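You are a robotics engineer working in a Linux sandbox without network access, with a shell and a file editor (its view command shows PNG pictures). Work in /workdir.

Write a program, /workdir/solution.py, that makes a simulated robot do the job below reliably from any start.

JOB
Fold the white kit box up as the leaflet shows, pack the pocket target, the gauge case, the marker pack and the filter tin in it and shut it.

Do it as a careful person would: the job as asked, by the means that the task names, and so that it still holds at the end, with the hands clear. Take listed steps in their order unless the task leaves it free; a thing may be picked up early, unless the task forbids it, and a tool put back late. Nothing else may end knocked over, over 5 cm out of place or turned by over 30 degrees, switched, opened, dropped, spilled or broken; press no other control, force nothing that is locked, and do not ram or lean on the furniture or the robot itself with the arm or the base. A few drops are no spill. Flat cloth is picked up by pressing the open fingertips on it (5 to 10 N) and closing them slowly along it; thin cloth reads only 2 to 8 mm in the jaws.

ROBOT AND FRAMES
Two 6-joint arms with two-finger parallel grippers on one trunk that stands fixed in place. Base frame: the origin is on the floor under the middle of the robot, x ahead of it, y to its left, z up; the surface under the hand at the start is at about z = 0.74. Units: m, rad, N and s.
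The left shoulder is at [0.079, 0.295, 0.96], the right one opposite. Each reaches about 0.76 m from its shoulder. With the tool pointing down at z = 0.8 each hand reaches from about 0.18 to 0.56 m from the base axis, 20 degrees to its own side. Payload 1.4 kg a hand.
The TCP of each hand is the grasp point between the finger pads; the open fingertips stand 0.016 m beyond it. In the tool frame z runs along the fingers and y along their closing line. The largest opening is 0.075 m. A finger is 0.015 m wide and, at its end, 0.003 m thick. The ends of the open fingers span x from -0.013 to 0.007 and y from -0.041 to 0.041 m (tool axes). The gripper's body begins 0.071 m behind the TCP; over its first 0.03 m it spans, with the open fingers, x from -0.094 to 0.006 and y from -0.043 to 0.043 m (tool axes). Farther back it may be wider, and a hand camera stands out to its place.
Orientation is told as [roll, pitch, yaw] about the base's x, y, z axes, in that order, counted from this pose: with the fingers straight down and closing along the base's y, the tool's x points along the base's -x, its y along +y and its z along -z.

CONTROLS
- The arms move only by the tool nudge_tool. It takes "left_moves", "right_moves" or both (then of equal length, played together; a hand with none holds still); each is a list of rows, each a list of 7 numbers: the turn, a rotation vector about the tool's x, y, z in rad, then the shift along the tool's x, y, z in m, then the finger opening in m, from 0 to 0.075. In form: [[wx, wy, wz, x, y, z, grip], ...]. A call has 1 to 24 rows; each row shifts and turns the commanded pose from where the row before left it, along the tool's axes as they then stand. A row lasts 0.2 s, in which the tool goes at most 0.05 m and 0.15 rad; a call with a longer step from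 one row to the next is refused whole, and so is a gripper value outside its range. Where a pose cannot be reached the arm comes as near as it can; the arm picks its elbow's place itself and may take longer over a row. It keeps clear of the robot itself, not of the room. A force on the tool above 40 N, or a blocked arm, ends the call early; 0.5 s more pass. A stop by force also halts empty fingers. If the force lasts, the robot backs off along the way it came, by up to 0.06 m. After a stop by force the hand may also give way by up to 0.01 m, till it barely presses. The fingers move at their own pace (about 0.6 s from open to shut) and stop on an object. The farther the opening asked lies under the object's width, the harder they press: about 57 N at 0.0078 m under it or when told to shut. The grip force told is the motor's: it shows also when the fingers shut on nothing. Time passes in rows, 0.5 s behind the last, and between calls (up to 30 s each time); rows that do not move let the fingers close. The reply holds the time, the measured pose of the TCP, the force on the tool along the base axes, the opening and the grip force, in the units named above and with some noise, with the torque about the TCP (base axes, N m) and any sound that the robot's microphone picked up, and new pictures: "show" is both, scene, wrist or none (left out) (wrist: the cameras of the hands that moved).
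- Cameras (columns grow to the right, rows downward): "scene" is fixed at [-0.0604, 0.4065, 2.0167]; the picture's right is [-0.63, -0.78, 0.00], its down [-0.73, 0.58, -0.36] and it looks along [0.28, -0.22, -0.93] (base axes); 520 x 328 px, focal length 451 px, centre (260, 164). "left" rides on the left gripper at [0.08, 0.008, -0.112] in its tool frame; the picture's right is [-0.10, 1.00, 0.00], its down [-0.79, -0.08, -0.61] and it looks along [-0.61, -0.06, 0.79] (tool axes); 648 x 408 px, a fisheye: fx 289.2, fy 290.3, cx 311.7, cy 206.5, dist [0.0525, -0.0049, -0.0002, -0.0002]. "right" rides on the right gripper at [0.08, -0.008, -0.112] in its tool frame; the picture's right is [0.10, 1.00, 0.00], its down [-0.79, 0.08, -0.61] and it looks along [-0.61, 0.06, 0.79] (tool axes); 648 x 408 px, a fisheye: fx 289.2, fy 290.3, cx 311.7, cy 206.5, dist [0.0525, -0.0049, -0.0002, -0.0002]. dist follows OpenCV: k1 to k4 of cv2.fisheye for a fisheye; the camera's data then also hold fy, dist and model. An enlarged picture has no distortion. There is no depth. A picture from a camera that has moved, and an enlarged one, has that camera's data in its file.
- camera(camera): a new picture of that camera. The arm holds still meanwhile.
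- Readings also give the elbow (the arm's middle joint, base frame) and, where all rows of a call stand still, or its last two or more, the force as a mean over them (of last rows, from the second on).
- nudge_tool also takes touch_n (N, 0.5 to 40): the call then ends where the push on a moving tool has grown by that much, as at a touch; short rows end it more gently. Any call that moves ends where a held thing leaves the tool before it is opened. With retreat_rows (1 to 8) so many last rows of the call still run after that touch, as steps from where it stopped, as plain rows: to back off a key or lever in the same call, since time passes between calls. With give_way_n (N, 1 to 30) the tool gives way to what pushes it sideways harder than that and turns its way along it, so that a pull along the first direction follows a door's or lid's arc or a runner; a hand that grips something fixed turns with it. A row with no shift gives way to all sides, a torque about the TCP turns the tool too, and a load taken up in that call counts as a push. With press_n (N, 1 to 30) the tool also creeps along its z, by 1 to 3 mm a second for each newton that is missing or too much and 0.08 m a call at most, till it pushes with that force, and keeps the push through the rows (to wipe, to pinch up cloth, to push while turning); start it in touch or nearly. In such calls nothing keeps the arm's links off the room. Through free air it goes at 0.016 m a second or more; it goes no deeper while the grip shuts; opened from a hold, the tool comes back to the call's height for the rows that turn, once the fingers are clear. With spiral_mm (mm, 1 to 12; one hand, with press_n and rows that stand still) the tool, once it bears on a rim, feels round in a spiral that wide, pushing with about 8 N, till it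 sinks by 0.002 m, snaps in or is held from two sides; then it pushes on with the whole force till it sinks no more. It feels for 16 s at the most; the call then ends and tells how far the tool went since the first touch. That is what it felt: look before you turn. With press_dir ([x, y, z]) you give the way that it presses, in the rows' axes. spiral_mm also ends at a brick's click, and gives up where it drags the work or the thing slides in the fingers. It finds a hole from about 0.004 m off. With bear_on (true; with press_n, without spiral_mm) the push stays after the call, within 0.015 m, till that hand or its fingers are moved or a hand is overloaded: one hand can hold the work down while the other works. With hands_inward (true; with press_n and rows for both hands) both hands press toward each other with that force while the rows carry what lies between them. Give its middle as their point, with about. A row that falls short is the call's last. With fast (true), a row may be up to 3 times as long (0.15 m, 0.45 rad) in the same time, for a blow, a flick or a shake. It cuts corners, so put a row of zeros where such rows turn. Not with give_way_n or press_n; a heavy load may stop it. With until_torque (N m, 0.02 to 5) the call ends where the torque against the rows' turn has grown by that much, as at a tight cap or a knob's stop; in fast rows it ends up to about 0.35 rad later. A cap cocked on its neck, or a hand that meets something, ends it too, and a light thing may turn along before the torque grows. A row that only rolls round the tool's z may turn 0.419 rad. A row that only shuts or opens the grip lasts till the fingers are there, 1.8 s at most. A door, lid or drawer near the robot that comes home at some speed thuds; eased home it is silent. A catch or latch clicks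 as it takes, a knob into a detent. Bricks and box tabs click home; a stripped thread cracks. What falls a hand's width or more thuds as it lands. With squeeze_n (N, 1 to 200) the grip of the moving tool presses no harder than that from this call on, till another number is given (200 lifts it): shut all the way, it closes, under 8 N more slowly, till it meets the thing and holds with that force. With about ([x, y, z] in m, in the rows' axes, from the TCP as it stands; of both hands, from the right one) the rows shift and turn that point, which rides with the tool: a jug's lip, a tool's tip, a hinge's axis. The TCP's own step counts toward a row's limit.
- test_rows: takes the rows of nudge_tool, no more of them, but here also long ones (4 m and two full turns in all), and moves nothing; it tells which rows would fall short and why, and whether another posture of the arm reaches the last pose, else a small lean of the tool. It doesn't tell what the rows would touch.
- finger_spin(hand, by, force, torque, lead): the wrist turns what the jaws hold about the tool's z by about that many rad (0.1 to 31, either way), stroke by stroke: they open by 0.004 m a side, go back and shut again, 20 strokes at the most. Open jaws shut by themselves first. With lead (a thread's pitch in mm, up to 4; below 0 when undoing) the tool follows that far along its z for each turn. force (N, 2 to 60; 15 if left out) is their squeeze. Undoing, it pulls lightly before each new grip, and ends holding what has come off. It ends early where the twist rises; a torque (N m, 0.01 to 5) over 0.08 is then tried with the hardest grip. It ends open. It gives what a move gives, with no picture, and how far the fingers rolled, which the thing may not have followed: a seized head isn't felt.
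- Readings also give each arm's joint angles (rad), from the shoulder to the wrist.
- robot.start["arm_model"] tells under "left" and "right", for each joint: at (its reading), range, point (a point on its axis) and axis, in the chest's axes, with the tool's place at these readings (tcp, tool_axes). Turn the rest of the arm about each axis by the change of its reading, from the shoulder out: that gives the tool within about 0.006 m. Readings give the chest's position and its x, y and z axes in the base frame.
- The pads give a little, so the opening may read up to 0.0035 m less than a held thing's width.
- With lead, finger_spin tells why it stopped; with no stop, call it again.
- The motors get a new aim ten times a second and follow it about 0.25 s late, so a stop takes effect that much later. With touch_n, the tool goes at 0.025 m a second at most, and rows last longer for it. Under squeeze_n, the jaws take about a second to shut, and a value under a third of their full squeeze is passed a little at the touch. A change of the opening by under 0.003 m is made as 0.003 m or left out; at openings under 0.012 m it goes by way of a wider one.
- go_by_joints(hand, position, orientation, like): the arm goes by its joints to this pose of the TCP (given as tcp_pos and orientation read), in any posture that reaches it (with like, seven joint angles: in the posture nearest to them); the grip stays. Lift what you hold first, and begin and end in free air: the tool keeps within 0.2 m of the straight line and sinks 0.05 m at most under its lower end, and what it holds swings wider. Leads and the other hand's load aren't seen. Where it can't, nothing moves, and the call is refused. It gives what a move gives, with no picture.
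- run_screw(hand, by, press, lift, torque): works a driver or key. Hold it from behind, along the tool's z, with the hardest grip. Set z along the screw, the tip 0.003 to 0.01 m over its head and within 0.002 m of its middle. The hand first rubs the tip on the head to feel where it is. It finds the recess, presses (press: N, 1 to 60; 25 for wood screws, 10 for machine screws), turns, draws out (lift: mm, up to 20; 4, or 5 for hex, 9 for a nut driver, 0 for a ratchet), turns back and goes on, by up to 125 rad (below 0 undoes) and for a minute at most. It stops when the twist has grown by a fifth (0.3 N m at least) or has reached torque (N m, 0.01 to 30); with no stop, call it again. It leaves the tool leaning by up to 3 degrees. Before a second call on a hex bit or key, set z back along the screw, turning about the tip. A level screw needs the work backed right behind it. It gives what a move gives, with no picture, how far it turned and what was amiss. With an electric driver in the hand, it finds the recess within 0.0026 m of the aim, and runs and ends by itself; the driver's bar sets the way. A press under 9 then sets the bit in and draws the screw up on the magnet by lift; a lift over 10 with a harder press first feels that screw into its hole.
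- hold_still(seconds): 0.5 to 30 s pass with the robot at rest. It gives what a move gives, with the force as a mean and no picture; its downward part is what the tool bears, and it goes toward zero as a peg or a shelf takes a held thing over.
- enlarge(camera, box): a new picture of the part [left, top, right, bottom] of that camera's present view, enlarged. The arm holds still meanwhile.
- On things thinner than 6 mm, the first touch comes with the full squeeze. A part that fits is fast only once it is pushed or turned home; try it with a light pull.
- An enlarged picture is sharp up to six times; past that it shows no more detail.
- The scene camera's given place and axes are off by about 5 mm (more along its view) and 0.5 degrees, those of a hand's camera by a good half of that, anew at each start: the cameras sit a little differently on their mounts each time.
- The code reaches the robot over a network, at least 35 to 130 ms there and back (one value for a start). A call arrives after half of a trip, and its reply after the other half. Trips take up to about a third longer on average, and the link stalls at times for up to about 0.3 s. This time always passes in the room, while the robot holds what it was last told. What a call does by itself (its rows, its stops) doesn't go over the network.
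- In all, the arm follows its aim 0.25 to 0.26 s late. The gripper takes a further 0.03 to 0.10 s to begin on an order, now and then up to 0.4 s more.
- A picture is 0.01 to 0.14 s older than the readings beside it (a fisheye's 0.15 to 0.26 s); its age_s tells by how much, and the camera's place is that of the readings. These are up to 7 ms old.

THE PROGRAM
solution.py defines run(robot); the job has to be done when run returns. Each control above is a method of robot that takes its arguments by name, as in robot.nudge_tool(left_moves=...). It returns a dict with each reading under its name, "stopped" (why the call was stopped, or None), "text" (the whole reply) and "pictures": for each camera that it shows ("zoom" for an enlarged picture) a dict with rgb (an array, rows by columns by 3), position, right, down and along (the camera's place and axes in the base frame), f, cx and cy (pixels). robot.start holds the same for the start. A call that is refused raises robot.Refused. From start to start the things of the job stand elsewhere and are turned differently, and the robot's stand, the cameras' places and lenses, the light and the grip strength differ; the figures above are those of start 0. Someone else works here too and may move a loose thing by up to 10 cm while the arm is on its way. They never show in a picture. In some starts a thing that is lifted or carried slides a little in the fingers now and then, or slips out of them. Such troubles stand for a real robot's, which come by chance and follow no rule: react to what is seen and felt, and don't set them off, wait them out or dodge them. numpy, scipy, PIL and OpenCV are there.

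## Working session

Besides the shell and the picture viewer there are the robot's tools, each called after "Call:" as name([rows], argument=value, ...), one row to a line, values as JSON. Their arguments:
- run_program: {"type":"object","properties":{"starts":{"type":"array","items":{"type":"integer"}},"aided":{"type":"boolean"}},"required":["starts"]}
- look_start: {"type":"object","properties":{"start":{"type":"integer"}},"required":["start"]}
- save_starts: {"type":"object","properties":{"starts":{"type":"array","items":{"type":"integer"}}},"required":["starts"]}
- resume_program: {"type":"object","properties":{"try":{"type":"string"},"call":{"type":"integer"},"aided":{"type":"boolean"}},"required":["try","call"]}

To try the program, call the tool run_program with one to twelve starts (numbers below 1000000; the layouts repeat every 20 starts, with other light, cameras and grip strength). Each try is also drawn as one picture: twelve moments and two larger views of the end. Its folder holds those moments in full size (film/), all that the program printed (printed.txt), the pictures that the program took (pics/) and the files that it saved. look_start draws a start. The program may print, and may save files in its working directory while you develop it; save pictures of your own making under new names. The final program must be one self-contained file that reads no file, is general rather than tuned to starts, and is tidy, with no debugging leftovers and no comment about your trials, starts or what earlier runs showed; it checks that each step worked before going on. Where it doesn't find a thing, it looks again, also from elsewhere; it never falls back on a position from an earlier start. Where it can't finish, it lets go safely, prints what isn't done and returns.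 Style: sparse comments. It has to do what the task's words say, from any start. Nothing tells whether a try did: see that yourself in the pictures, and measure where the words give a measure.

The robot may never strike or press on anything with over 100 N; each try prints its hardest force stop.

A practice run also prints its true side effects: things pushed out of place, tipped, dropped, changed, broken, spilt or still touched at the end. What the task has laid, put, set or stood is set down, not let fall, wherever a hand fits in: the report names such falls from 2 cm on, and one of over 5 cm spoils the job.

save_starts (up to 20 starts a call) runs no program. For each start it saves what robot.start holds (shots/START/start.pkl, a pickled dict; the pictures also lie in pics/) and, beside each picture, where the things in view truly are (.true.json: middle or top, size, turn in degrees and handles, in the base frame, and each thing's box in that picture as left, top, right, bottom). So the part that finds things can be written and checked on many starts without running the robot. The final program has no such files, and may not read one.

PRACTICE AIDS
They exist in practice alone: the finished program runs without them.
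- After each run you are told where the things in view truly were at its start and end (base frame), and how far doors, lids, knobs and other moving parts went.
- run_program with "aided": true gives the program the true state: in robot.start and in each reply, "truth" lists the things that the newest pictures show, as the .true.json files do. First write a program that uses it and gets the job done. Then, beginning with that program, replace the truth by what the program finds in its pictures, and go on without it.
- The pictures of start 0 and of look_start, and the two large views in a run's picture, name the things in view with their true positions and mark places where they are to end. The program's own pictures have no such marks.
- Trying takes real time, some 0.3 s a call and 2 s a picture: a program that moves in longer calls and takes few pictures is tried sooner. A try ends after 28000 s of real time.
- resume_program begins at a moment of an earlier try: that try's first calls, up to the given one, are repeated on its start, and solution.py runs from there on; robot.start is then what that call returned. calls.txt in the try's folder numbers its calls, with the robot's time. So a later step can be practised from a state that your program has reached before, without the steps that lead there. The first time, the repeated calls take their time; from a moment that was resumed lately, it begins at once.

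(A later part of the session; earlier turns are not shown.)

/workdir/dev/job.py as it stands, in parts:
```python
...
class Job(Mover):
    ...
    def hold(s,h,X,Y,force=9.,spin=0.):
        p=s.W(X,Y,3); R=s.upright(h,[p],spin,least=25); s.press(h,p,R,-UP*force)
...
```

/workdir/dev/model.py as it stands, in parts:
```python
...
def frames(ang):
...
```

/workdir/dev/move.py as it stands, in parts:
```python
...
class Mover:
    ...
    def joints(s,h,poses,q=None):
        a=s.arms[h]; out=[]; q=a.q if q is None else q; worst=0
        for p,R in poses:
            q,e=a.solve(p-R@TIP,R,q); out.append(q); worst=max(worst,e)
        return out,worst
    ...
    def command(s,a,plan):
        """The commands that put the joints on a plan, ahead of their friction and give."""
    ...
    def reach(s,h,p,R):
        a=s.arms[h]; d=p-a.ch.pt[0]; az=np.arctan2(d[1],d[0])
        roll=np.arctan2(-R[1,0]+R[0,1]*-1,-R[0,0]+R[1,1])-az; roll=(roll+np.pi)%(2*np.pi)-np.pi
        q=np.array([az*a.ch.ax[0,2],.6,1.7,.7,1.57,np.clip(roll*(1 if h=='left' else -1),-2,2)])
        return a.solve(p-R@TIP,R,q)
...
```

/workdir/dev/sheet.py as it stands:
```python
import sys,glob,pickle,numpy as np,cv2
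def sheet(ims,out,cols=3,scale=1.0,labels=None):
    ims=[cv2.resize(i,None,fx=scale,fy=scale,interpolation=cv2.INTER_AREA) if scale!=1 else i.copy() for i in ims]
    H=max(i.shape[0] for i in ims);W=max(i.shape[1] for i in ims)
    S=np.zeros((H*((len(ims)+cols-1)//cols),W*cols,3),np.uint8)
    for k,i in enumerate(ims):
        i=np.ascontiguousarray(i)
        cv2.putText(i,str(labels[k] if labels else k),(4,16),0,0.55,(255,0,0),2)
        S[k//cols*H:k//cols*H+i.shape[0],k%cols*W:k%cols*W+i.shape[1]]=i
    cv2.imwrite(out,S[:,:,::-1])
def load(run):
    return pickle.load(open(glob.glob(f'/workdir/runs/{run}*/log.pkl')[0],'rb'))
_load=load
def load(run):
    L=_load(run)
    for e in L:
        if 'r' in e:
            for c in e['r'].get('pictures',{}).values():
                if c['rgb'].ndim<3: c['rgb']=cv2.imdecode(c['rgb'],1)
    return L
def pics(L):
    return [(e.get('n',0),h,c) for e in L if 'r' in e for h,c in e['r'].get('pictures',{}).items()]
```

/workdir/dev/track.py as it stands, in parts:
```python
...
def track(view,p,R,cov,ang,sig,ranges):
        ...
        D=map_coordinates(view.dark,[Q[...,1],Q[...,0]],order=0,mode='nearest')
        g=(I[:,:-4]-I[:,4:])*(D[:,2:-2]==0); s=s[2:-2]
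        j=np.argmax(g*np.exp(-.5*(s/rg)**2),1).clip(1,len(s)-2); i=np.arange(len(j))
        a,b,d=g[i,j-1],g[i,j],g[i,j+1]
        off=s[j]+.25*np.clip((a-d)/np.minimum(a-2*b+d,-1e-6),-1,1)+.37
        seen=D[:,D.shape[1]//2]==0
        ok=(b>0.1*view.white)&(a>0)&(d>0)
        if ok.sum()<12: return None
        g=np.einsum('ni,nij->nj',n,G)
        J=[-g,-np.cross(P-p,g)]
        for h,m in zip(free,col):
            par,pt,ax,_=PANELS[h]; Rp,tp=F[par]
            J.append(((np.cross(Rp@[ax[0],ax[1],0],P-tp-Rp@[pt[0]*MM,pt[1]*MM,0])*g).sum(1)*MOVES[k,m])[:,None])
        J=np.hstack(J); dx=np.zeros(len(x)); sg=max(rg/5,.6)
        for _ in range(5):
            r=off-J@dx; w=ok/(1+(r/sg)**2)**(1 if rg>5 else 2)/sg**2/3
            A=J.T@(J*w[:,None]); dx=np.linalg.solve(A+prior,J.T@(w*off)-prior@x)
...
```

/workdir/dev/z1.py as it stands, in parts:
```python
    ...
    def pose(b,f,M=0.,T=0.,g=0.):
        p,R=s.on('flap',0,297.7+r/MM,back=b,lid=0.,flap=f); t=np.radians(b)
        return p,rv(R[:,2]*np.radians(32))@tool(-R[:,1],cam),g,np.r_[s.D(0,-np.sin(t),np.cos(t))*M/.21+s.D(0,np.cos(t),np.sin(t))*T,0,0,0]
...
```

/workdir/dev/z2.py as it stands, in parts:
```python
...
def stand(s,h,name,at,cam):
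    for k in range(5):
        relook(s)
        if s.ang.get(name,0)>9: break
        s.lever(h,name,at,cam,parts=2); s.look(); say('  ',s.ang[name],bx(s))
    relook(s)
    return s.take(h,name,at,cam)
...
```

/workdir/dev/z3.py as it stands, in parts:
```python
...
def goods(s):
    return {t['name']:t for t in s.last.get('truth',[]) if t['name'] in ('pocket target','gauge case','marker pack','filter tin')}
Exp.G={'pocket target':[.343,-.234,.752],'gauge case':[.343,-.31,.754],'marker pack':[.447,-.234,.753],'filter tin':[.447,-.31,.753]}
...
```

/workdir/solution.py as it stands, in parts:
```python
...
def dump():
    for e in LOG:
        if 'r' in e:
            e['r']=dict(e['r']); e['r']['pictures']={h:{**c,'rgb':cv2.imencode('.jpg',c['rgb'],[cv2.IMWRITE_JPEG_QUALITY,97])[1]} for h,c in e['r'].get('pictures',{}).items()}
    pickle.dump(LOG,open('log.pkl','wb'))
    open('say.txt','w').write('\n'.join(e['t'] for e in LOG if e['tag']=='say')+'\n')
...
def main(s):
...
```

```bash
mkdir -p /workdir/src; cd /workdir/src; cat > a_geom.py <<'E'
"""Fold the white kit box, pack the four goods in it and shut it.

The hand cameras fit a hinged model of the card to its edges. Every step looks
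first, acts on what it saw, and is done again until a new look shows it done.
Box coordinates are in mm from the middle of the base: X to its right side,
Y to the lid, Z up from the table. Angles are in degrees unless they are joints.
"""
import re

import cv2
import numpy as np
from scipy.ndimage import distance_transform_edt, map_coordinates
from scipy.optimize import least_squares
from scipy.spatial.transform import Rotation

MM = 0.001
TABLE = 0.74
HALF = 1.5 * MM  # half the card's thickness
UP = np.array([0.0, 0.0, 1.0])
DOWN = np.diag([-1.0, 1.0, -1.0])  # the tool's axes at orientation zero


class Fault(Exception):
    """A move was refused, stopped or fell short."""


class Unfinished(Exception):
    """A step cannot be completed."""


# ---------------------------------------------------------------- geometry

def sin(deg):
    return np.sin(np.radians(deg))


def cos(deg):
    return np.cos(np.radians(deg))


def wrap(deg):
    return (deg + 180) % 360 - 180


def norm(v):
    return float(np.linalg.norm(v))


def unit(v):
    return np.asarray(v, float) / norm(v)


def skew(a):
    return np.array([[0, -a[2], a[1]], [a[2], 0, -a[0]], [-a[1], a[0], 0]])


def matrix(rotvec):
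    return Rotation.from_rotvec(np.asarray(rotvec, float)).as_matrix()


def rotvec(R):
    return Rotation.from_matrix(R).as_rotvec()


def about(axis, deg):
    K = skew(axis)
    return np.eye(3) + sin(deg) * K + (1 - cos(deg)) * K @ K


def tool(along, camera_side):
    """Tool axes with the fingers along one direction and the camera toward another."""
    z = unit(along)
    x = unit(camera_side - z * (z @ camera_side))
    return np.array([x, np.cross(z, x), z]).T


def inside(polygon, xy):
    a, b = polygon, np.roll(polygon, -1, 0)
    x, y = xy[:, :1], xy[:, 1:2]
    rise = np.where(b[:, 1] == a[:, 1], 1, b[:, 1] - a[:, 1])
    crossing = a[:, 0] + (y - a[:, 1]) * (b[:, 0] - a[:, 0]) / rise
    return (((a[:, 1] > y) != (b[:, 1] > y)) & (x < crossing)).sum(1) % 2 == 1


# ---------------------------------------------------------------- the card

def blank_panels():
    """name: (parent, a point of its crease, the crease's axis, its outline on the flat blank)"""
    def both(*half):
        return list(half) + [(-x, y) for x, y in half[::-1]]

    panels = {
        'base': (None, None, None, both((91.5, -86.5), (91.5, 86.5))),
        'front': ('base', (0, -86.5), (-1, 0), both((92.5, -134.7), (92.5, -94), (91.2, -86.5))),
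        'top': ('front', (0, -134.7), (-1, 0), both((88.7, -141.5), (88.7, -134.7))),
        'inner': ('top', (0, -141.5), (-1, 0), both(
            (32, -187.1), (34.5, -190.1), (65.5, -190.1), (68, -187.1), (85.7, -187.1), (88.7, -141.5))),
        'back': ('base', (0, 86.5), (1, 0), both((91.1, 86.5), (91.1, 134.7))),
        'lid': ('back', (0, 134.7), (1, 0), both((87.3, 134.7), (87.3, 297.5))),
        'flap': ('lid', (0, 297.7), (1, 0), both((81.6, 297.5), (70.3, 335.8))),
    }
    side = [(91.5, -83.2), (139, -83.2), (139, 83.2), (91.5, 83.2)]
    front_ear = [(94, -142.9), (127.2, -142.9), (137.1, -122.8), (137.1, -83.2), (94, -83.2)]
    back_ear = [(93.8, 83.2), (137.1, 83.2), (137.1, 118.3), (127, 138.4), (93.8, 138.4)]
    wing = [(87.3, 140), (95, 141.8), (105.4, 149.6), (116.7, 164.8), (126.4, 183.8), (126.4, 274), (87.3, 290)]
    for end, s in (('R', 1), ('L', -1)):
        def mirror(outline):
            return [(s * x, y) for x, y in outline][::s]
        panels['side' + end] = ('base', (s * 91.5, 0), (0, -s), mirror(side))
        panels['fear' + end] = ('side' + end, (0, -83.2), (-1, 0), mirror(front_ear))
        panels['bear' + end] = ('side' + end, (0, 83.2), (1, 0), mirror(back_ear))
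        panels['wing' + end] = ('lid', (s * 87, 0), (0, -s), mirror(wing))
    return panels


PANELS = blank_panels()
NAMES = list(PANELS)
OUTLINES = {name: np.array(panel[3]) * MM for name, panel in PANELS.items()}
SLOTS = [np.array([(a, -77.5), (b, -77.5), (b, -81.5), (a, -81.5)]) * MM for a, b in ((32, 68), (-68, -32))]


def hangs_on(panel, crease):
    return panel is not None and (panel == crease or hangs_on(PANELS[panel][0], crease))


def edge_samples(step=4 * MM):
    """Rows (panel, x, y, tangent x, tangent y) along the cut edges of the flat blank."""
    rows = []
    for k, name in enumerate(NAMES):
        for outline in [OUTLINES[name]] + (SLOTS if name == 'base' else []):
            for a, b in zip(outline, np.roll(outline, -1, 0)):
                n, t = round(norm(b - a) / step), unit(b - a)
                for f in (np.arange(n) + 0.5) / max(n, 1):
                    p = a + f * (b - a)
                    beyond = (p + 0.3 * MM * np.array([t[1], -t[0]]))[None]
                    if not any(inside(OUTLINES[other], beyond)[0] for other in NAMES if other != name):
                        rows.append((k, *p, *t))
    return np.array(rows)


EDGES = edge_samples()
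OWNER = EDGES[:, 0].astype(int)
MOVED_BY = {crease: np.array([hangs_on(name, crease) for name in NAMES]) for crease in NAMES}


class Crease:
    """A point of a crease, its axis, and how far from it a panel's edge lies."""

    def __init__(self, point, axis, up, width):
        self.point, self.axis, self.up, self.width = point, axis, up, width
        self.out = np.cross(up, axis)

    def way(self, deg):
        return self.out * cos(deg) + self.up * sin(deg)

    def edge(self, deg):
        return self.point + self.width * self.way(deg) - HALF * self.way(deg + 90)


class Box:
    """Where the card lies on the table, and how far each crease is folded."""

    def __init__(self, pose, angles=()):
        self.pose = np.array(pose, float)
        self.angles = {**dict.fromkeys(NAMES[1:], 0.0), **dict(angles)}
        self.R = about(UP, self.pose[2])
        self.frames = {'base': (self.R, self.at(0, 0, 1.5))}
        for name in NAMES[1:]:
            parent, point, axis, _ = PANELS[name]
            R, t = self.frames[parent]
            Q, o = about([*axis, 0], self.angles[name]), np.r_[point, 0] * MM
            self.frames[name] = (R @ Q, t + R @ (o - Q @ o))

    def __getitem__(self, name):
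        """A crease's angle; 'roll' is the wall top and the inner wall together."""
        return self.angles['top'] + self.angles['inner'] if name == 'roll' else self.angles[name]

    def bent(self, **angles):
        return Box(self.pose, {**self.angles, **angles})

    def moved(self, pose):
        return Box(pose, self.angles)

    def at(self, X, Y, Z=0.0):
        return np.r_[self.pose[:2], TABLE] + self.way(X, Y, Z) * MM

    def way(self, X, Y, Z=0.0):
        return self.R @ np.array([X, Y, Z], float)

    def local(self, p):
        return (p - self.at(0, 0)) @ self.R / MM

    def on(self, name, X, Y, Z=0.0):
        """Where a point of the flat blank has gone with its panel, and that panel's axes."""
        R, t = self.frames[name]
        return t + R @ np.array([X, Y, Z]) * MM, R

    def crease(self, name, edge):
        parent, point, axis, _ = ('front', (0, -139), (-1, 0), None) if name == 'roll' else PANELS[name]
        point, axis, edge = np.r_[point, 0.0], np.r_[axis, 0.0], np.r_[edge, 0.0]
        foot = point + axis * ((edge - point) @ axis)
        p, R = self.on(parent, *foot)
        return Crease(p, R @ axis, R @ UP, norm(edge - foot) * MM)

    def rim(self, face=np.zeros(len(NAMES))):
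        """Points of the cut edges, with their tangents, outward directions and panel normals."""
        R, t = (np.array(v)[OWNER] for v in zip(*self.frames.values()))
        points = t + np.einsum('nij,nj->ni', R, np.c_[EDGES[:, 1:3], face[OWNER] * HALF])
        tangents = np.einsum('nij,nj->ni', R[:, :, :2], EDGES[:, 3:5])
        return points, tangents, np.cross(tangents, R[:, :, 2]), R[:, :, 2]

    def cuts(self, eye, points, owner=None, reach=np.inf):
        """Whether the card crosses the rays through these points, within `reach` times their length."""
        hit = np.zeros(len(points), bool)
        for k, (name, (R, t)) in enumerate(self.frames.items()):
            e, Q = (eye - t) @ R, (points - t) @ R
            drop = e[2] - Q[:, 2]
            s = (e[2] - np.sign(e[2]) * HALF) / np.where(np.abs(drop) < 1e-9, 1e-9, drop)
            xy = e[:2] + s[:, None] * (Q[:, :2] - e[:2])
            outline = OUTLINES[name]
            near = (s > 0) & (s < reach) & ~hit & (xy > outline.min(0)).all(1) & (xy < outline.max(0)).all(1)
            if owner is not None:
                near &= owner != k
            hit[near] = inside(outline, xy[near])
        return hit
E
cat > c_arm.py <<'E'
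# ---------------------------------------------------------------- the arms

JOINTS = [0, 1, 3, 4, 5, 6]
TIP = np.array([0, 0, 0.0143])
OPEN = 0.075
STIFFNESS = np.array([80.0, 80, 80, 10, 10, 10])
LINK_MASS = np.array([1.4, 1.0, 0.45, 0.4, 0.65])
USUAL_LOAD = np.array([7.5, 4.5, 0.6, 0])
NO_PUSH = np.zeros(6)
# Spread of an arm's errors: joint zeros, sag, backlash, camera shift and turn, stand tilt and shift.
ERROR_SPREAD = np.r_[[0.05] * 6, 0.004, 0.006, 0.012, 0.02, 0.003, [0.003] * 3, [0.006] * 3,
                     0.012, 0.012, 0.015, 0.015, 0.008]


def wrench(force, torque=(0, 0, 0)):
    return np.r_[force, torque]


def read_pose(reply, hand):
    R = Rotation.from_euler('xyz', reply[hand + '_orientation']).as_matrix() @ DOWN
    return np.array(reply[hand + '_tcp_pos'], float), R


class Chain:
    """An arm's nominal kinematics."""

    def __init__(self, start, hand):
        model = start['arm_model'][hand]
        C, origin = np.array(start['chest axes'], float).T, np.array(start['chest position'], float)
        self.zero = np.array(model['at'])[JOINTS]
        self.low, self.high = np.array(model['range'])[JOINTS].T
        self.points = np.array(model['point'])[JOINTS] @ C.T + origin
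        self.axes = np.array([unit(a) for a in np.array(model['axis'])[JOINTS] @ C.T])
        self.p = C @ np.array(model['tcp']) + origin
        self.R = Rotation.from_matrix(C @ np.array(model['tool_axes']).T).as_matrix()
        self.generators = [(skew(a), skew(a) @ skew(a)) for a in self.axes]

    def forward(self, q):
        """The TCP's pose, and a point and the direction of each joint's axis."""
        R, t, points, axes = np.eye(3), np.zeros(3), [], []
        for point, axis, (K, KK), d in zip(self.points, self.axes, self.generators, q - self.zero):
            points.append(R @ point + t)
            axes.append(R @ axis)
            Q = np.eye(3) + np.sin(d) * K + (1 - np.cos(d)) * KK
            t, R = t + R @ (point - Q @ point), R @ Q
        return R @ self.p + t, R @ self.R, np.array(points), np.array(axes)

    def inverse(self, p, R, q, beyond=0.0):
        for _ in range(40):
            at, axes_now, points, axes = self.forward(q)
            miss = np.r_[p - at, 0.2 * rotvec(R @ axes_now.T)]
            if miss @ miss < 1e-9:
                break
            J = np.vstack([np.cross(axes, at - points).T, 0.2 * axes.T])
            d = J.T @ np.linalg.solve(J @ J.T + 1e-4 * np.eye(6), miss)
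            q = np.clip(q + d * min(1, 0.4 / np.abs(d).max()), self.low - beyond, self.high + beyond)
        return q, norm(miss)


class Arm:
    """One soft arm: its readings, its command, and a model of where its fingertips truly are."""

    def __init__(self, start, name):
        self.name, self.chain = name, Chain(start, name)
        self.base = self.chain.points[0]
        self.errors = np.zeros(len(ERROR_SPREAD))
        self.q, self.backlash = np.array(start[name + '_joint angles'])[JOINTS], 0.0
        self.read(start)
        self.rebase()
        self.command, self.grip, self.adrift = read_pose(start, name), self.opening, False
        (p, R), (eye, axes) = self.command, camera_pose(start['pictures'][name])
        self.mount = R.T @ (eye - p), R.T @ axes

    def read(self, reply):
        if self.name + '_tcp_pos' in reply:
            guess = np.array(reply[self.name + '_joint angles'])[JOINTS]
            q = self.chain.inverse(*read_pose(reply, self.name), guess)[0]
            self.backlash = float(np.clip(self.backlash + (q[0] - self.q[0]) / 0.01, -1, 1))
            self.q, self.opening = q, reply[self.name + '_opening']
            self.squeeze = reply[self.name + '_grasp_force']

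    def rebase(self):
        self.goal, self.asked, self.lead, self.push = self.q, self.q, np.zeros(6), NO_PUSH

    def load(self, q):
        """Gravity's torque on the second to fifth joint."""
        p, R, points, axes = self.chain.forward(q)
        centres = np.vstack([(points[1:5] + points[2:6]) / 2, p + R @ [-0.044, 0, -0.1]])
        moments = np.cumsum((centres * LINK_MASS[:, None])[::-1], 0)[::-1]
        moments -= np.cumsum(LINK_MASS[::-1])[::-1, None] * points[1:]
        return -9.81 * (axes[1:5, 0] * moments[:4, 1] - axes[1:5, 1] * moments[:4, 0])

    def state(self, q=None):
        return (self.q, self.load(self.q), self.backlash) if q is None else (q, self.load(q), 0.0)

    def joint_errors(self, state, errors):
        _, load, backlash = state
        return errors[:6] + np.r_[errors[10] * backlash, errors[6:10] * (load - USUAL_LOAD), 0]

    def true_pose(self, state, errors):
        p, R = self.chain.forward(state[0] + self.joint_errors(state, errors))[:2]
        K = skew([errors[17], errors[18], 0])
        Q = np.eye(3) + K + K @ K / 2
        return self.base + Q @ (p - self.base) + errors[19:22], Q @ R

    def camera(self, state, errors):
        p, R = self.true_pose(state, errors)
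        return p + R @ (self.mount[0] + errors[11:14]), R @ matrix(errors[14:17]) @ self.mount[1]

    def tip(self):
        """Where the middle of the fingertips is."""
        p, R = self.true_pose(self.state(), self.errors)
        return p + R @ TIP, R

    def aim(self):
        """Where it was last sent."""
        p, R = self.true_pose(self.state(self.goal), self.errors)
        return p + R @ TIP, R

    def solve(self, tip, R, q):
        """Joint readings near q at which the fingertips truly have this pose, and how far that falls short."""
        Q = matrix([-self.errors[17], -self.errors[18], 0])
        p = self.base + Q @ (tip - R @ TIP - self.base - self.errors[19:22])
        offset = self.joint_errors(self.state(q), self.errors)
        true, miss = self.chain.inverse(p, Q @ R, q + offset, beyond=0.3)
        q = true - self.joint_errors(self.state(true - offset), self.errors)
        over = np.maximum(0, np.maximum(self.chain.low + 0.03 - q, q - self.chain.high + 0.03)).sum()
        return q, miss + 0.2 * (over + max(0, 0.42 - q[2]))

    def posture(self, tip, R):
        bearing = np.radians(self.bearing(tip))
        roll = np.radians(wrap(np.degrees(np.arctan2(-R[1, 0] - R[0, 1], R[1, 1] - R[0, 0]) - bearing)))
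        roll = np.clip(roll if self.name == 'left' else -roll, -2, 2)
        return self.solve(tip, R, np.array([bearing * self.chain.axes[0, 2], 0.6, 1.7, 0.7, 1.57, roll]))

    def bearing(self, p):
        return np.degrees(np.arctan2(p[1] - self.base[1], p[0] - self.base[0]))

    def reaches(self, pose):
        return self.posture(*pose[:2])[1] < 0.0005

    def most(self, pose, low, high):
        """The largest value up to `high` at which pose(value) is in reach."""
        return next((v for v in np.arange(high, low, -3.0) if self.reaches(pose(v))), low)

    def facing(self, p, lean=0.0, spin=0.0, sway=0.0):
        """Tool axes at p, leaning back toward this arm's own stand."""
        return (about(UP, self.bearing(p)) @ about([0, 1, 0], -lean) @ about([1, 0, 0], sway)
                @ about(UP, spin) @ DOWN)

    def upright(self, p, lean=0.0, spin=0.0):
        """The steepest such tool that reaches p with room to spare."""
        spare = p + 0.03 * (unit((p - self.base) * [1, 1, 0]) + UP)
        for lean in np.arange(lean, 56, 5.0):
            if self.reaches((spare, self.facing(p, lean, spin))):
                return self.facing(p, lean, spin)
        raise Fault(f'the {self.name} hand cannot reach {np.round(p, 3)}')

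    def plan(self, waypoints, step=0.02, turn=0.1, grip=None, rest=0):
        """Rows (joints, grip, push) along straight lines through waypoints (tip, axes[, grip[, push]])."""
        (p0, R0), g0, F0 = self.aim(), self.grip if grip is None else grip, self.push
        q, rows = self.goal, []
        for p, R, *more in waypoints:
            g, F = more[0] if more else g0, np.r_[more[1], NO_PUSH][:6] if len(more) > 1 else NO_PUSH
            w = rotvec(R @ R0.T)
            n = int(max(norm(p - p0) / step, norm(w) / turn, norm((F - F0)[:3]) / 5) - 1e-6) + 1
            for f in np.arange(1, n + 1) / n:
                q, miss = self.solve(p0 + f * (p - p0), matrix(f * w) @ R0, q)
                if miss > 0.002:
                    raise Fault(f'the {self.name} hand cannot reach {np.round(p, 3)}')
                rows.append((q, g0 + f * (g - g0), F0 + f * (F - F0)))
            p0, R0, g0, F0 = p, R, g, F
        return rows + rows[-1:] * rest

    def friction(self, q):
        """How far each joint trails its command."""
        load = np.abs(self.load(q))
        return np.array([0.0039, 0.0031 + 0.00138 * load[0], 0.0031 + 0.00125 * load[1], 0.0105, 0.009, 0.0075])

    def orders(self, rows):
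        """What to ask of the joints so that they keep to the rows despite their friction and give."""
        orders, before, lead = [], self.goal, self.lead
        for q, grip, push in rows:
            lead, before = np.clip(lead + (q - before) / 0.0007, -1, 1), q
            p, R, points, axes = self.chain.forward(q)
            give = (np.cross(axes, p + R @ TIP - points) @ push[:3] + axes @ push[3:]) / STIFFNESS
            give *= min(1, 0.1 / max(norm(give @ np.cross(axes, p - points)), 1e-9))
            asked = np.clip(q + lead * self.friction(q) + give, self.chain.low + 0.005, self.chain.high - 0.005)
            orders.append((asked, q, lead, push, grip))
        return orders

    def moves(self, orders):
        """The rows of nudge_tool for these orders, and the commanded pose that they end in."""
        (p0, R0), moves = self.command, []
        for asked, *_, grip in orders:
            p, R = self.chain.forward(asked)[:2]
            w, d = rotvec(R0.T @ R), R0.T @ (p - p0)
            k = min(1, 0.148 / max(norm(w), 1e-9), 0.049 / max(norm(d), 1e-9))
            p0, R0 = p0 + R0 @ d * k, R0 @ matrix(w * k)
            moves.append([float(v) for v in (*w * k, *d * k, np.clip(grip, 0, OPEN))])
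        return moves, (p0, R0)


def calibrate(arm, shots, pose, fixed):
    """Fit an arm's errors, and unless fixed the blank's pose, to camera poses seen on the flat blank."""
    def misses(x):
        at = pose if fixed else x[-3:]
        R, origin = about(UP, at[2]), np.r_[at[:2], TABLE]
        out = [x[:-3], (x[-3:] - pose) * fixed]
        for state, eye, axes, weight in shots:
            p, Q = arm.camera(state, x[:-3] * ERROR_SPREAD)
            out.append(weight @ np.r_[R.T @ (p - origin) - eye, rotvec(R.T @ Q @ axes.T)])
        return np.concatenate(out)

    scale = np.r_[np.ones(len(ERROR_SPREAD)), 0.02, 0.02, 3]
    x = least_squares(misses, np.r_[arm.errors / ERROR_SPREAD, pose], x_scale=scale,
                      loss='soft_l1', f_scale=2, max_nfev=15).x
    arm.errors = x[:-3] * ERROR_SPREAD
    return x[-3:]


class Motion:
    """Moves the fingertips along planned lines."""

    def __init__(self, robot):
        self.robot, self.reply, self.heard = robot, robot.start, ''
        self.left, self.right = self.arms = Arm(robot.start, 'left'), Arm(robot.start, 'right')

    def call(self, control, **arguments):
        try:
            self.reply = getattr(self.robot, control)(**arguments)
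        except self.robot.Refused as refusal:
            raise Fault(str(refusal))
        self.heard += str(self.reply.get('heard') or '')
        for arm in self.arms:
            arm.read(self.reply)
        return self.reply

    def play(self, plans, loose=False, show=None, **options):
        """Run planned rows; with loose, go on where the fingers lose their hold."""
        n, i = max(map(len, plans.values())), 0
        orders = {arm: arm.orders(rows + rows[-1:] * (n - len(rows))) for arm, rows in plans.items()}
        while i < n:
            for arm in self.arms:
                if arm not in orders and arm.adrift and arm.push.any():  # a stop drops the other hand's push
                    orders[arm] = [(arm.asked, arm.goal, arm.lead, arm.push, arm.grip)] * n
            sent = {arm: arm.moves(orders[arm][i:i + 24]) for arm in orders}
            pictures = {'show': show} if show and i + 24 >= n else {}
            reply = self.call('nudge_tool', **{arm.name + '_moves': sent[arm][0] for arm in sent},
                              **options, **pictures)
            trouble = reply['stopped'] or next((t for t in reply['text'].split('\n') if 'out of reach' in t), None)
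            for arm in sent:
                arm.command = sent[arm][1]
                arm.asked, arm.goal, arm.lead, arm.push, arm.grip = orders[arm][i:i + 24][-1]
            for arm in self.arms:
                if reply['stopped'] or trouble and arm in plans:
                    arm.command, arm.adrift = read_pose(reply, arm.name), True
                if trouble and arm in plans:
                    arm.rebase()
            if not trouble:
                i += 24
            elif loose and 'left the tool' in trouble:
                row = re.search(r'row (\d+)', trouble)
                i += max(1, int(row[1]) - 1) if row else 24
            else:
                raise Fault(trouble)

    def line(self, arm, waypoints, step=0.02, turn=0.1, grip=None, rest=0, **options):
        self.play({arm: arm.plan(waypoints, step, turn, grip, rest)}, **options)

    def swing(self, arm, tip, R, grip=None, rest=0, **options):
        """Go by the joints through free air."""
        if arm.adrift:
            p, Q = arm.command
            self.call('go_by_joints', hand=arm.name, position=p.tolist(),
                      orientation=Rotation.from_matrix(Q @ DOWN).as_euler('xyz').tolist())
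            arm.adrift = False
        q0, (q1, miss) = arm.goal, arm.posture(tip, R)
        if miss > 0.002:
            raise Fault(f'the {arm.name} hand cannot reach {np.round(tip, 3)}')
        path = [arm.chain.forward(q0 + f * (q1 - q0)) for f in np.linspace(0, 1, 9)]
        n = 1 + int(8 * max(max(norm(a[0] - b[0]) / 0.04, norm(rotvec(a[1] @ b[1].T)) / 0.135)
                            for a, b in zip(path, path[1:])))
        rows = [(q0 + f * (q1 - q0), arm.grip if grip is None else grip, NO_PUSH) for f in np.arange(1, n + 1) / n]
        self.play({arm: rows + rows[-1:] * rest}, **options)

    def set_grip(self, arm, grip, rest=2, **options):
        self.line(arm, [(*arm.aim(), grip, arm.push)], grip=grip, rest=rest, **options)

    def rise(self, arm, height=0.11):
        """Ease off and draw back along the fingers."""
        p, R = arm.tip()[0], arm.aim()[1]
        if arm.push.any():
            self.line(arm, [(p, R, arm.grip, UP * min(0, arm.push[2]) / 2)], loose=True)
        back = -R[:, 2] / max(0.5, -R[2, 2]) * max(0, TABLE + height - p[2])
        self.line(arm, [(p + UP * 0.012, R), (p + back + UP * 0.012, R)], step=0.03, loose=True)

    def press(self, arm, p, R, force):
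        """Stand the shut fingertips on a point and keep pressing."""
        self.swing(arm, p + UP * 0.09, R, grip=0)
        p = p + UP * 0.006 * norm(R[:2, 2])
        self.line(arm, [(p + UP * 0.004, R), (p, R, 0, -UP * 3), (p, R, 0, -UP * force)], step=0.015)

    def wait(self, seconds):
        self.call('hold_still', seconds=seconds)
E
```

```text
(no output)
```

```bash
cd /workdir/src; cat > b_see.py <<'E'
# ---------------------------------------------------------------- seeing

CELL = 0.005
GROUND = np.stack(np.meshgrid(np.arange(0.1, 0.85, CELL), np.arange(-0.55, 0.8, CELL), [TABLE], indexing='ij'), -1)[:, :, 0]


def camera_pose(picture):
    axes = np.array([picture['right'], picture['down'], picture['along']]).T
    return np.array(picture['position'], float), Rotation.from_matrix(axes).as_matrix()


def widen(mask, n):
    return cv2.dilate(mask.astype('u1'), np.ones((n, n))) > 0


def narrow(mask, n):
    return ~widen(~mask, n)


class View:
    """A picture and its camera's pose, sorted into mat, card and the dark hand."""

    def __init__(self, picture, eye, axes):
        self.lens, self.eye, self.axes = {k: v for k, v in picture.items() if k != 'rgb'}, eye, axes
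        self.rgb = cv2.GaussianBlur(picture['rgb'].astype('f4'), (0, 0), 0.8) + 2
        red, green, blue = self.rgb.transpose(2, 0, 1)
        self.red, self.white = red, np.percentile(red, 95)
        tint, cool = np.log(green / red), np.log(blue / green)
        teal = (tint > 0.18) & (green > 0.25 * self.white)
        # Colours count from the mat's, which takes the camera's cast out.
        self.tint = tint - (np.median(tint[teal]) if teal.any() else 0.33)
        self.cool = cool - (np.median(cool[teal]) if teal.any() else -0.06)
        self.mat = (np.abs(self.tint) < 0.17) & (np.abs(self.cool) < 0.15) & (green > 0.2 * self.white)
        self.card = (np.abs(self.tint + 0.4) < 0.17) & (np.abs(self.cool + 0.08) < 0.2) & (red > 0.55 * self.white)
        self.dark = widen(narrow((green < 0.36 * self.white) & ~self.mat, 11), 15)

    def pixels(self, points):
        x, y, z = np.moveaxis((points - self.eye) @ self.axes, -1, 0)
        lens = self.lens
        if lens.get('model') != 'fisheye':
            z = np.maximum(z, 1e-3)
            return np.stack([lens['cx'] - 0.5 + lens['f'] * x / z, lens['cy'] - 0.5 + lens['f'] * y / z], -1)
        r = np.hypot(x, y) + 1e-12
        t = np.minimum(np.arctan2(r, z), 1.7)
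        scale = t * np.polyval([*lens['dist'][::-1], 1], t * t) / r
        return np.stack([lens['cx'] + lens['f'] * x * scale, lens['cy'] + lens['fy'] * y * scale], -1)

    def within(self, uv):
        height, width = self.red.shape
        return (uv > 3).all(-1) & (uv < [width - 4, height - 4]).all(-1)

    @staticmethod
    def sample(image, uv):
        if image.dtype == bool:
            return map_coordinates(image.view('u1'), [uv[..., 1], uv[..., 0]], order=0) > 0
        return map_coordinates(image, [uv[..., 1], uv[..., 0]], order=1, mode='nearest')

    def shows(self, mask, points):
        uv = self.pixels(points)
        return self.sample(mask, uv) & self.within(uv)

    def edges(self, box):
        """The card's edges that should show: points, panels, pixels, outward normals and their gradients."""
        face = np.array([np.sign((self.eye - t) @ R[:, 2]) for R, t in box.frames.values()])
        points, tangents, outward, normals = box.rim(face)
        sight = self.eye - points
        sight /= np.linalg.norm(sight, axis=1)[:, None]
        uv = self.pixels(points)
        k = np.flatnonzero(self.within(uv) & (np.abs((sight * normals).sum(1)) > 0.15))
        k = k[~box.cuts(self.eye, points[k], OWNER[k], 0.995)]
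        # Against more card, an edge shows only by its dark cut face.
        k = k[((sight * outward).sum(1)[k] > 0.15) | ~box.cuts(self.eye, (points + outward * MM)[k], OWNER[k])]
        slope = np.stack([self.pixels(points[k] + d * 1e-5) - uv[k] for d in np.eye(3)], -1) / 1e-5
        across = np.einsum('nij,nj->ni', slope, tangents[k])[:, ::-1] * [1, -1]
        across /= np.linalg.norm(across, axis=1)[:, None] + 1e-12
        across *= np.sign((np.einsum('nij,nj->ni', slope, outward[k]) * across).sum(1))[:, None]
        return points[k], OWNER[k], uv[k], across, np.einsum('ni,nij->nj', across, slope)

    def steps(self, uv, across, span):
        """How far along each normal the brightness drops most, and whether it does so clearly."""
        s = np.arange(-span - 2, span + 2.01, 0.5)
        line = uv[:, None] + s[None, :, None] * across[:, None]
        bright, hidden = self.sample(self.red, line), self.sample(self.dark, line)
        drop, s = (bright[:, :-4] - bright[:, 4:]) * ~hidden[:, 2:-2], s[2:-2]
        i, j = np.arange(len(uv)), np.argmax(drop * np.exp(-0.5 * (s / span) ** 2), 1).clip(1, len(s) - 2)
        a, b, c = drop[i, j - 1], drop[i, j], drop[i, j + 1]
        offset = s[j] + 0.25 * np.clip((a - c) / np.minimum(a - 2 * b + c, -1e-6), -1, 1) + 0.37
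        return offset, (b > 0.1 * self.white) & (a > 0) & (c > 0), ~hidden[:, hidden.shape[1] // 2]


class Fit:
    """The card's pose, the named creases and the cameras' poses, drawn onto the edges in the views."""

    def __init__(self, views, box, spans, shift, creases, wobble):
        spread = np.r_[shift, shift, shift / 0.1, np.radians(list(creases.values())), np.tile(np.repeat(wobble, 3), len(views))]
        prior, x, first = np.diag(spread ** -2.0), np.zeros(len(spread)), 3 + len(creases)
        for span in spans:
            J, offset, clear, seen, owner = self.measure(views, box, creases, span)
            dx, scale = np.zeros(len(x)), max(span / 5, 0.6)
            for _ in range(5):
                w = clear / (1 + ((offset - J @ dx) / scale) ** 2) ** (1 if span > 5 else 2) / scale ** 2 / 3
                A = J.T @ (J * w[:, None]) + prior
                dx = np.linalg.solve(A, J.T @ (w * offset) - prior @ x)
            x += dx
            box = Box(box.pose + [*dx[:2], np.degrees(dx[2])],
                      {**box.angles, **{n: box[n] + np.degrees(d) for n, d in zip(creases, dx[3:])}})
            for view, d in zip(views, dx[first:].reshape(-1, 6)):
                view.eye, view.axes = view.eye + d[:3], matrix(d[3:]) @ view.axes
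        self.box, self.covariance = box, np.linalg.inv(A)
        self.spread = dict(zip(creases, np.degrees(np.sqrt(np.diag(self.covariance)[3:]))))
        self.hit, self.seen, self.owner = clear & (np.abs(offset - J @ dx) < 1.2), seen, owner

    @staticmethod
    def measure(views, box, creases, span):
        parts = []
        for i, view in enumerate(views):
            points, owner, uv, across, g = view.edges(box)
            J = np.zeros((len(points), 3 + len(creases) + 6 * len(views)))
            J[:, :2], J[:, 2] = g[:, :2], np.cross(points - box.at(0, 0), g)[:, 2]
            for j, name in enumerate(creases, 3):
                c = box.crease(name, (0, 0))
                J[:, j] = np.cross(points - c.point, g) @ c.axis * MOVED_BY[name][owner]
            j = 3 + len(creases) + 6 * i
            J[:, j:j + 6] = -np.c_[g, np.cross(points - view.eye, g)]
            parts.append((J, *view.steps(uv, across, span), owner))
        return [np.concatenate(part) for part in zip(*parts)]


def find_blank(view):
    """The flat blank whose outline best matches the white patch on the mat, and its score."""
    image = view.shows(view.card, GROUND).astype('f4') - view.shows(view.mat, GROUND)
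    n, best = 72, (-np.inf, None)
    cells = np.stack(np.meshgrid(*[np.arange(-n, n + 1) * CELL] * 2, indexing='ij'), -1)
    shape = np.any([inside(outline, cells.reshape(-1, 2)) for outline in OUTLINES.values()], 0).reshape(cells.shape[:2])
    ring = widen(shape, 11) & ~shape
    template = (shape / shape.sum() - ring / ring.sum()).astype('f4')
    for yaw in range(0, 360, 4):
        turned = cv2.warpAffine(template, cv2.getRotationMatrix2D((n, n), yaw, 1), template.shape)
        score = cv2.filter2D(image, -1, turned, borderType=cv2.BORDER_CONSTANT)
        i = np.unravel_index(score.argmax(), score.shape)
        if score[i] > best[0]:
            best = score[i], Box([*GROUND[i][:2], yaw])
    return best
E
cd /workdir/dev; cat > new.py <<'E'
from sheet import *
import json,time
for f in ('a_geom','b_see','c_arm'): exec(compile(open(f'/workdir/src/{f}.py').read(),f,'exec'))
np.set_printoptions(suppress=True,linewidth=200,precision=2)
def draw(view,box,scale=1.5,img=None):
    im=cv2.resize((view.rgb-2).clip(0,255).astype('u1') if img is None else img,None,fx=scale,fy=scale,interpolation=cv2.INTER_CUBIC)
    P,o,uv,ac,g=view.edges(box); off,clear,seen=view.steps(uv,ac,3)
    for p,c,s,f in zip(uv,clear,seen,off):
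        cv2.circle(im,tuple(np.round(((p+.5)*scale-.5)*16).astype(int)),16,(0,0,255) if not s else (0,200,0) if c and abs(f)<1.2 else (255,0,0),-1,cv2.LINE_AA,4)
    return im
E
cat > c2.py <<'E'
from new import *
ims=[]
for k in range(20):
    st=pickle.load(open(f'/workdir/shots/{k}/start.pkl','rb'))
    b=[t for f in glob.glob(f'/workdir/shots/{k}/pics/*.true.json') for t in json.load(open(f))['things'] if t['name']=='white kit box'][0]
    out=[]
    for h in ('left','right'):
        c=st['pictures'][h]; v=View(c,*camera_pose(c)); t=time.time(); sc,box=find_blank(v); t1=time.time()
        f=Fit([v],box,(25,15,8,4,3),1e-5,{},(.02,.06))
        out.append('%s %.2f %s %d/%d %.1f %.1f'%(h[0],sc,np.round((box.pose-[*b['centre'][:2],b['yaw']%360])*[1e3,1e3,1]),f.hit.sum(),f.seen.sum(),t1-t,time.time()-t1))
        if k in(0,6,12): ims.append(draw(v,f.box,1))
    print(k,' | '.join(out))
sheet(ims,'/workdir/pics/a.png',2)
E
./py c2.py
```

```text
0 l 1.24 [ 0.  4. -3.] 399/401 0.5 0.0 | r 1.13 [ 0. 34.  1.] 491/526 0.5 0.1
1 l 1.52 [-2. -3.  3.] 467/468 0.5 0.1 | r 1.21 [-42.   2.   3.] 339/389 0.5 0.0
2 l 1.42 [-18.  20.  -2.] 429/451 0.5 0.0 | r 0.98 [  72. -130. -178.] 152/544 0.5 0.0
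3 l 1.23 [ -5. -13.  -1.] 463/476 0.5 0.1 | r 1.11 [-55.  17.   3.] 435/488 0.5 0.0
4 l 1.50 [-18.  12.  -1.] 436/439 0.5 0.1 | r 1.60 [-13.   7.  -1.] 505/530 0.4 0.0
5 l 1.42 [ 2.  3. -1.] 443/443 0.5 0.1 | r 1.18 [12.  8. -1.] 496/567 0.5 0.1
6 l 1.32 [-12.  18.   3.] 454/460 0.5 0.1 | r 1.39 [-17. -42.  -1.] 477/564 0.6 0.1
7 l 1.36 [ 5. -3.  3.] 442/443 0.5 0.1 | r 1.09 [330. -18.  27.] 94/567 0.5 0.1
8 l 1.61 [-5. 15. -3.] 502/516 0.5 0.1 | r 1.21 [ 95.  10. -11.] 422/458 0.6 0.0
9 l 1.51 [-13. -13.   3.] 498/501 0.5 0.1 | r 1.68 [ 2. -3. -1.] 513/541 0.5 0.1
10 l 1.33 [  1. -17.  -2.] 437/438 0.6 0.1 | r 1.24 [21.  3. -2.] 525/538 0.5 0.1
11 l 1.57 [-17.  10.  -1.] 461/463 0.5 0.1 | r 1.70 [ 18. -25.  -1.] 501/543 0.6 0.0
12 l 1.40 [ 5.  9. -1.] 494/513 0.6 0.1 | r 1.17 [-5. 14.  3.] 503/510 0.6 0.1
13 l 1.62 [-17.  -8.   0.] 497/512 0.5 0.0 | r 1.08 [48.  7. -8.] 533/546 0.5 0.1
14 l 1.49 [-26.   9.   3.] 526/527 0.5 0.1 | r 1.24 [-41.  29.   7.] 506/540 0.6 0.1
15 l 1.45 [-11.  23.   0.] 489/498 0.5 0.0 | r 1.42 [ -11. -107.    4.] 495/564 0.6 0.1
16 l 1.47 [-15.   6.  -1.] 435/436 0.5 0.1 | r 1.61 [-10.   1.  -1.] 476/501 0.4 0.0
17 l 1.54 [ -4. -30.   2.] 501/506 0.5 0.1 | r 1.60 [-24. -15.   2.] 463/501 0.5 0.1
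18 l 1.56 [-14.   9.   3.] 510/516 0.5 0.1 | r 1.38 [26.  4. -5.] 492/537 0.6 0.1
19 l 1.33 [ 16. -20.  -5.] 443/449 0.5 0.1 | r 1.37 [31. -5. -1.] 516/547 0.6 0.0
```

```bash
cd /workdir/src; cat > d_fold.py <<'E'
# ---------------------------------------------------------------- single folds

class Folder(Motion):
    """The left hand's ways of bending a crease. Card springs back by nearly half, so they overbend."""

    box = None

    def lever_poses(self, name, edge, side):
        c, first = self.box.crease(name, edge), max(0.0, self.box[name])
        inset = min(0.011, 0.069 - c.width)
        pivot = c.point - c.out * inset + UP * HALF
        depth = (c.edge(first) - pivot) @ c.way(90 - np.degrees(2 * HALF / (c.width + inset)))

        def pose(deg, gap=0.0, down=0.0, inward=0.0, above=0.0):
            span = c.edge(deg) - pivot
            tilt = np.degrees(np.arctan2(span @ UP, span @ c.out) - np.arcsin(depth / norm(span)))
            width = np.sqrt(span @ span - depth ** 2)
            middle = pivot + c.way(tilt) * (width + max(0, gap)) / 2 + UP * above
            force = -UP * down - c.out * inward
            torque = (np.cross(pivot - middle, force) * min(1, 0.8 + (deg - first) / 15)
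                      + c.axis * 0.3 * min(1, (deg - first) / 19))
            return middle, tool(-c.way(tilt + 90), side), np.clip(width + gap, 0, OPEN), wrench(force, torque)

        return pose, first, self.left.most(lambda deg: pose(deg + 6), 18, 48)

    def lever(self, name, edge, side):
        """Stand one fingertip inside a crease, clamp the other on the flat panel's edge and tip the hand over."""
        arm, (pose, first, last) = self.left, self.lever_poses(name, edge, side)
        self.swing(arm, *pose(first, above=0.07)[:2], grip=pose(first, 0.006)[2])
        self.line(arm, [pose(first, 0.006, above=0.004)], rest=1, squeeze_n=15)
        self.line(arm, [pose(first, 0.006, 2)] * 2 + [pose(first, 0.006, 20), pose(first, 0.006, 20, 4)], rest=1)
        p, R, _, push = pose(first, 0, 20, 4)
        self.line(arm, [(p, R, 0, push)], grip=0, rest=4)
        for stroke in np.split(np.linspace(first, last, 9)[1:], 2):
            self.line(arm, [pose(deg, -1, 20, 4) for deg in stroke], turn=0.13)
        p, R, _, push = pose(last, 0, 10)
        self.line(arm, [(p, R, 0, push), (p, R, OPEN, -UP * 2)], rest=1, squeeze_n=200)
        self.line(arm, [(p - R[:, 2] * 0.02 + UP * 0.01, R), (p + UP * 0.07, tool(-UP, side))], step=0.03)

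    def take(self, name, edge, side, depth=0.014):
        """Close the fingers over a half-raised panel, rising with it; gives the pinch's distance from the crease."""
        arm, c, first = self.left, self.box.crease(name, edge), min(80, self.box[name])
        lean = arm.most(lambda t: (c.edge(first) + c.way(85 - t) * 0.05, tool(-c.way(85 - t), side)),
                        0, np.clip(55 - first, 0, 25))
        held = 90 - lean
        start = min(depth, ((c.edge(first) - c.point) @ UP - 0.0035 * cos(held)) / sin(held))

        def pose(deg, hand, gap, down=3.0, out=0.0, above=0.0):
            bite = start + (depth - start) * min(1, (deg - first) / 30)
            width = (bite * sin(hand - deg) + 0.003) / cos(hand - deg)
            grip = np.clip(width + gap, 0, OPEN)
            p = c.edge(deg) - c.way(hand) * (bite - above) + c.out * out - c.way(hand - 90) * max(grip, width) / 2
            torque = c.axis * 0.3 * min(1, (deg - first) / max(20, first))
            return p, tool(-c.way(hand), side), grip, wrench(-UP * down, torque)

        p, R, grip, _ = pose(first, held, 0.02, 0, 0.008, 0.06)
        self.swing(arm, p, R, grip=grip)
        self.line(arm, [pose(first, held, 0.02, 0, 0.008, 0.002)], rest=1, squeeze_n=200)
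        self.line(arm, [pose(first, held, 0.01, 2, 0.003), pose(first, held, -0.003), pose(first + 3, held, -0.006)],
                  rest=3, loose=True)
        self.line(arm, [pose(deg, held, -0.007) for deg in np.linspace(first + 3, held, 9)[1:]]
                  + [pose(deg, deg, -0.004) for deg in np.linspace(held, 90, 4)[1:]], rest=2, loose=True)
        if arm.opening > 0.005:
            self.let_go(arm)
            return None
        off = arm.tip()[0] - c.point
        self.box = self.box.moved(self.box.pose + c.out * (off @ c.out))
        return max(off @ UP, c.width - 0.017)

    def let_go(self, arm, grip=0.05):
        p, R = arm.aim()
        self.line(arm, [(p, R, grip)], grip=grip, rest=1, loose=True)
        self.line(arm, [(p + UP * 0.05, R)])

    def carry(self, path, torque=np.zeros(3)):
        """Take the pinched card through poses (x, y, yaw, lift)."""
        arm, box = self.left, self.box
        p, R = arm.aim()
        p, R, torque = (p - box.at(0, 0)) @ box.R, box.R.T @ R, torque @ box.R
        a, waypoints = np.r_[box.pose, 0.0], []
        for b in np.array(path):
            b[2] = a[2] + wrap(b[2] - a[2])
            for f in np.linspace(0, 1, int(abs(b[2] - a[2]) / 4) + 2)[1:]:
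                x, y, yaw, lift = a + f * (b - a)
                Q = about(UP, yaw)
                waypoints.append((np.r_[x, y, TABLE + lift] + Q @ p, Q @ R, 0, wrench(UP * 0, Q @ torque)))
            a = b
        self.line(arm, waypoints, turn=0.11, rest=2)
        self.box = box.moved(a[:3])

    def overfold(self, name, edge, side, r, last):
        """Turn the pinched panel over by the wrist."""
        arm, c = self.left, self.box.crease(name, edge)

        def pose(deg, torque=0.3):
            return c.point + c.way(deg) * r, tool(-c.way(deg), side), 0, wrench(-UP * 3, c.axis * torque)

        last = arm.most(lambda deg: pose(deg + 6), 90, last)
        self.line(arm, [pose(deg) for deg in np.linspace(90, last, 7)[1:]], step=0.006, rest=3)
        self.line(arm, [pose(deg, 0.3 * (deg - 80) / (last - 80)) for deg in np.linspace(last, 90, 5)[1:]], turn=0.13)
        self.let_go(arm)

    def flatten(self, name, edge, side, r, weight, seconds=0, last=152):
        """Turn the pinched panel over, then roll onto the outer fingertip and press it down."""
        arm, c = self.left, self.box.crease(name, edge)

        def pose(deg, hand, newtons=0.0, torque=0.0, gap=-0.01):
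            width = (c.width - r) * sin(deg - hand) + 0.003 * cos(deg - hand)
            finger = -c.way(hand + 90) * width / 2
            force = newtons * (c.way(deg + 90) - c.way(deg) * np.interp(deg, (115, 150), (0.6, 0.4)))
            return (c.point + r * c.way(deg) - HALF * c.way(deg + 90) - finger, tool(-c.way(hand), side),
                    max(0, width + gap), wrench(force, c.axis * torque + np.cross(finger, force)))

        turn = arm.most(lambda deg: pose(deg + 5, deg + 5), 100, 122)
        self.line(arm, [pose(90 + f * (turn - 90), 90 + f * (turn - 90), 8 * f, 0.3 * (1 - f))
                        for f in np.linspace(0, 1, 5)[1:]], step=0.006, rest=1)
        for part in np.split(np.linspace(0, 1, 9)[1:], 2):
            self.line(arm, [pose(turn + (last - turn) * min(1, f * 1.4), turn + (100 - turn) * f ** 1.5,
                                 9 + (weight - 9) * f * f, 0, -0.003 + 0.012 * f) for f in part],
                      step=0.005, rest=2, loose=True)
        if seconds:
            self.wait(seconds)
        self.line(arm, [pose(last - 10, 95, 8, 0, 0.01), pose(120, 95, 3, 0, 0.02), pose(95, 95, 0, 0, 0.03)],
                  step=0.008, loose=True)
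        p, R = arm.aim()
        self.line(arm, [(p + UP * 0.04, R)])

    def crush(self, name, edge, side, last):
        """Set the shut fingertips on a standing panel's edge, draw it over and press it down."""
        arm, c, first, R = self.left, self.box.crease(name, edge), self.box[name], tool(-UP, side)

        def pose(deg, down, above=0.0, share=1.0):
            p = (c.point + c.width * c.way(deg) + UP * (HALF * abs(cos(deg)) + above)
                 + c.out * MM * np.clip((deg - 90) / 60, 0, 1))
            torque = min(0.3, 0.005 * (deg - first)) * share
            inward = np.clip((torque + down * c.width * cos(deg)) / (c.width * sin(deg)), 0, 0.6 * down)
            return p, R, 0, -UP * down - c.out * inward

        self.swing(arm, *pose(first, 0, 0.04)[:2], grip=0)
        self.line(arm, [pose(first, 0, 0.004)], rest=1)
        self.line(arm, [pose(first, 2), pose(first + 3, 5)], rest=1)
        self.line(arm, [pose(deg, np.interp(deg, (90, 120, 140), (6, 8, 12)))
                        for deg in np.linspace(first + 3, 140, 9)[1:]], step=0.005, rest=2)
        for down in (20, 26, 30, 30, 30):
            deg = 180 - np.degrees(np.arcsin(np.clip(((arm.tip()[0] - c.point) @ UP - 0.0013) / c.width, 0, 1)))
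            if deg > last:
                break
            self.line(arm, [pose(deg + 1, down)], step=0.005, rest=10)
        self.line(arm, [pose(deg, 12), pose(140, 7, 0, 0.7), pose(120, 5, 0, 0.4), pose(100, 3, 0, 0.1),
                        pose(92, 0, 0, 0)], step=0.006)
        self.line(arm, [(arm.aim()[0] + UP * 0.04, R)])

    def swing_ear(self, name, last, seconds, depth=0.014):
        """Take an ear by its faces and swing it about its upright crease."""
        arm, box = self.left, self.box
        side, end = 1 if name[-1] == 'R' else -1, -1 if name[0] == 'f' else 1
        corner, first, wall = box.at(side * 91.5, end * 83.2, 1.5), box[name], box['side' + name[-1]]

        def turned(leaning, deg):
            return about(box.way(0, -side), leaning - 90) @ about(UP, side * end * deg)

        def pose(deg, leaning, grip=0.0, torque=0.0, above=0.001):
            Q, R = turned(leaning, deg), turned(stand, max(deg, least)) @ tool(-UP, box.way(0, -side * end))
            top = corner + Q @ (box.way(0, end) * 0.039 + UP * 0.0456)
            p = top + (R[:, 2] - Q @ UP / cos(leaning - stand)) * depth / 2 - R[:, 2] * above
            return p, R, grip, wrench(UP * 0, UP * side * end * torque)

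        for least, stand in [(a, b) for a in (-90, -15, 0, 15, 30) for b in np.linspace(min(wall, 90), 90, 4)]:
            if arm.reaches(pose(first, wall, above=0.06)) and arm.reaches(pose(first, wall)):
                break
        grip = 0.045 if first < 60 else 0.025
        self.swing(arm, *pose(first, wall, above=0.06)[:2], grip=grip)
        self.line(arm, [pose(first, wall, grip, above=0)], rest=1)
        held = max(first, least) + 5
        self.line(arm, [pose(first, wall, 0.025, above=0), pose(held + 10, wall, 0.02, above=0),
                        pose(held + 3, (wall + stand) / 2, 0.008, above=0), pose(held, stand)],
                  step=0.008, rest=2, loose=True)
        self.line(arm, [pose(deg, stand, 0, 0.08 * np.sign(last - held)) for deg in np.linspace(held, last, 16)[1:]],
                  turn=0.14, rest=3)
        self.wait(seconds)
        self.line(arm, [pose(deg, stand) for deg in np.linspace(last, 88, 6)[1:]], turn=0.14)
        self.let_go(arm, 0.03)

    def raise_front(self, X, r):
        """Pull the front wall up by the pinched inner wall."""
        box = self.box

        def pose(front, total, inward, down, torque):
            p, R = box.bent(front=front, top=(total - front) / 2, inner=(total - front) / 2).on('inner', X, -139 - r / MM)
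            return p, tool(R[:, 1], box.way(1, 0)), 0, wrench(box.way(0, inward, -down), box.way(-torque, 0))

        for stage in ((0, 100, 5, 2, 0.35), (15, 115, 7, 2, 0.35), (35, 132, 7, 2, 0.3), (60, 145, 6, 2, 0.1)):
            self.line(self.left, [pose(*stage)], step=0.006)
        self.line(self.left, [pose(88, 146, 6, 2, 0)], step=0.006, rest=8)
        self.line(self.left, [pose(70, 125, 3, 1, 0), pose(50, 95, 0, 0, 0)], step=0.008)
        self.let_go(self.left)

    def roll_in(self, X=55):
        """Push the inner wall over and down with one fingertip, then clamp the double wall."""
        arm, box = self.left, self.box
        front, roll = box['front'], box['roll']

        def pose(front, total, tilt, grip, inward, down, gap=0.0):
            top = np.interp(total, (50, 130, 180), (0, 15, 90))
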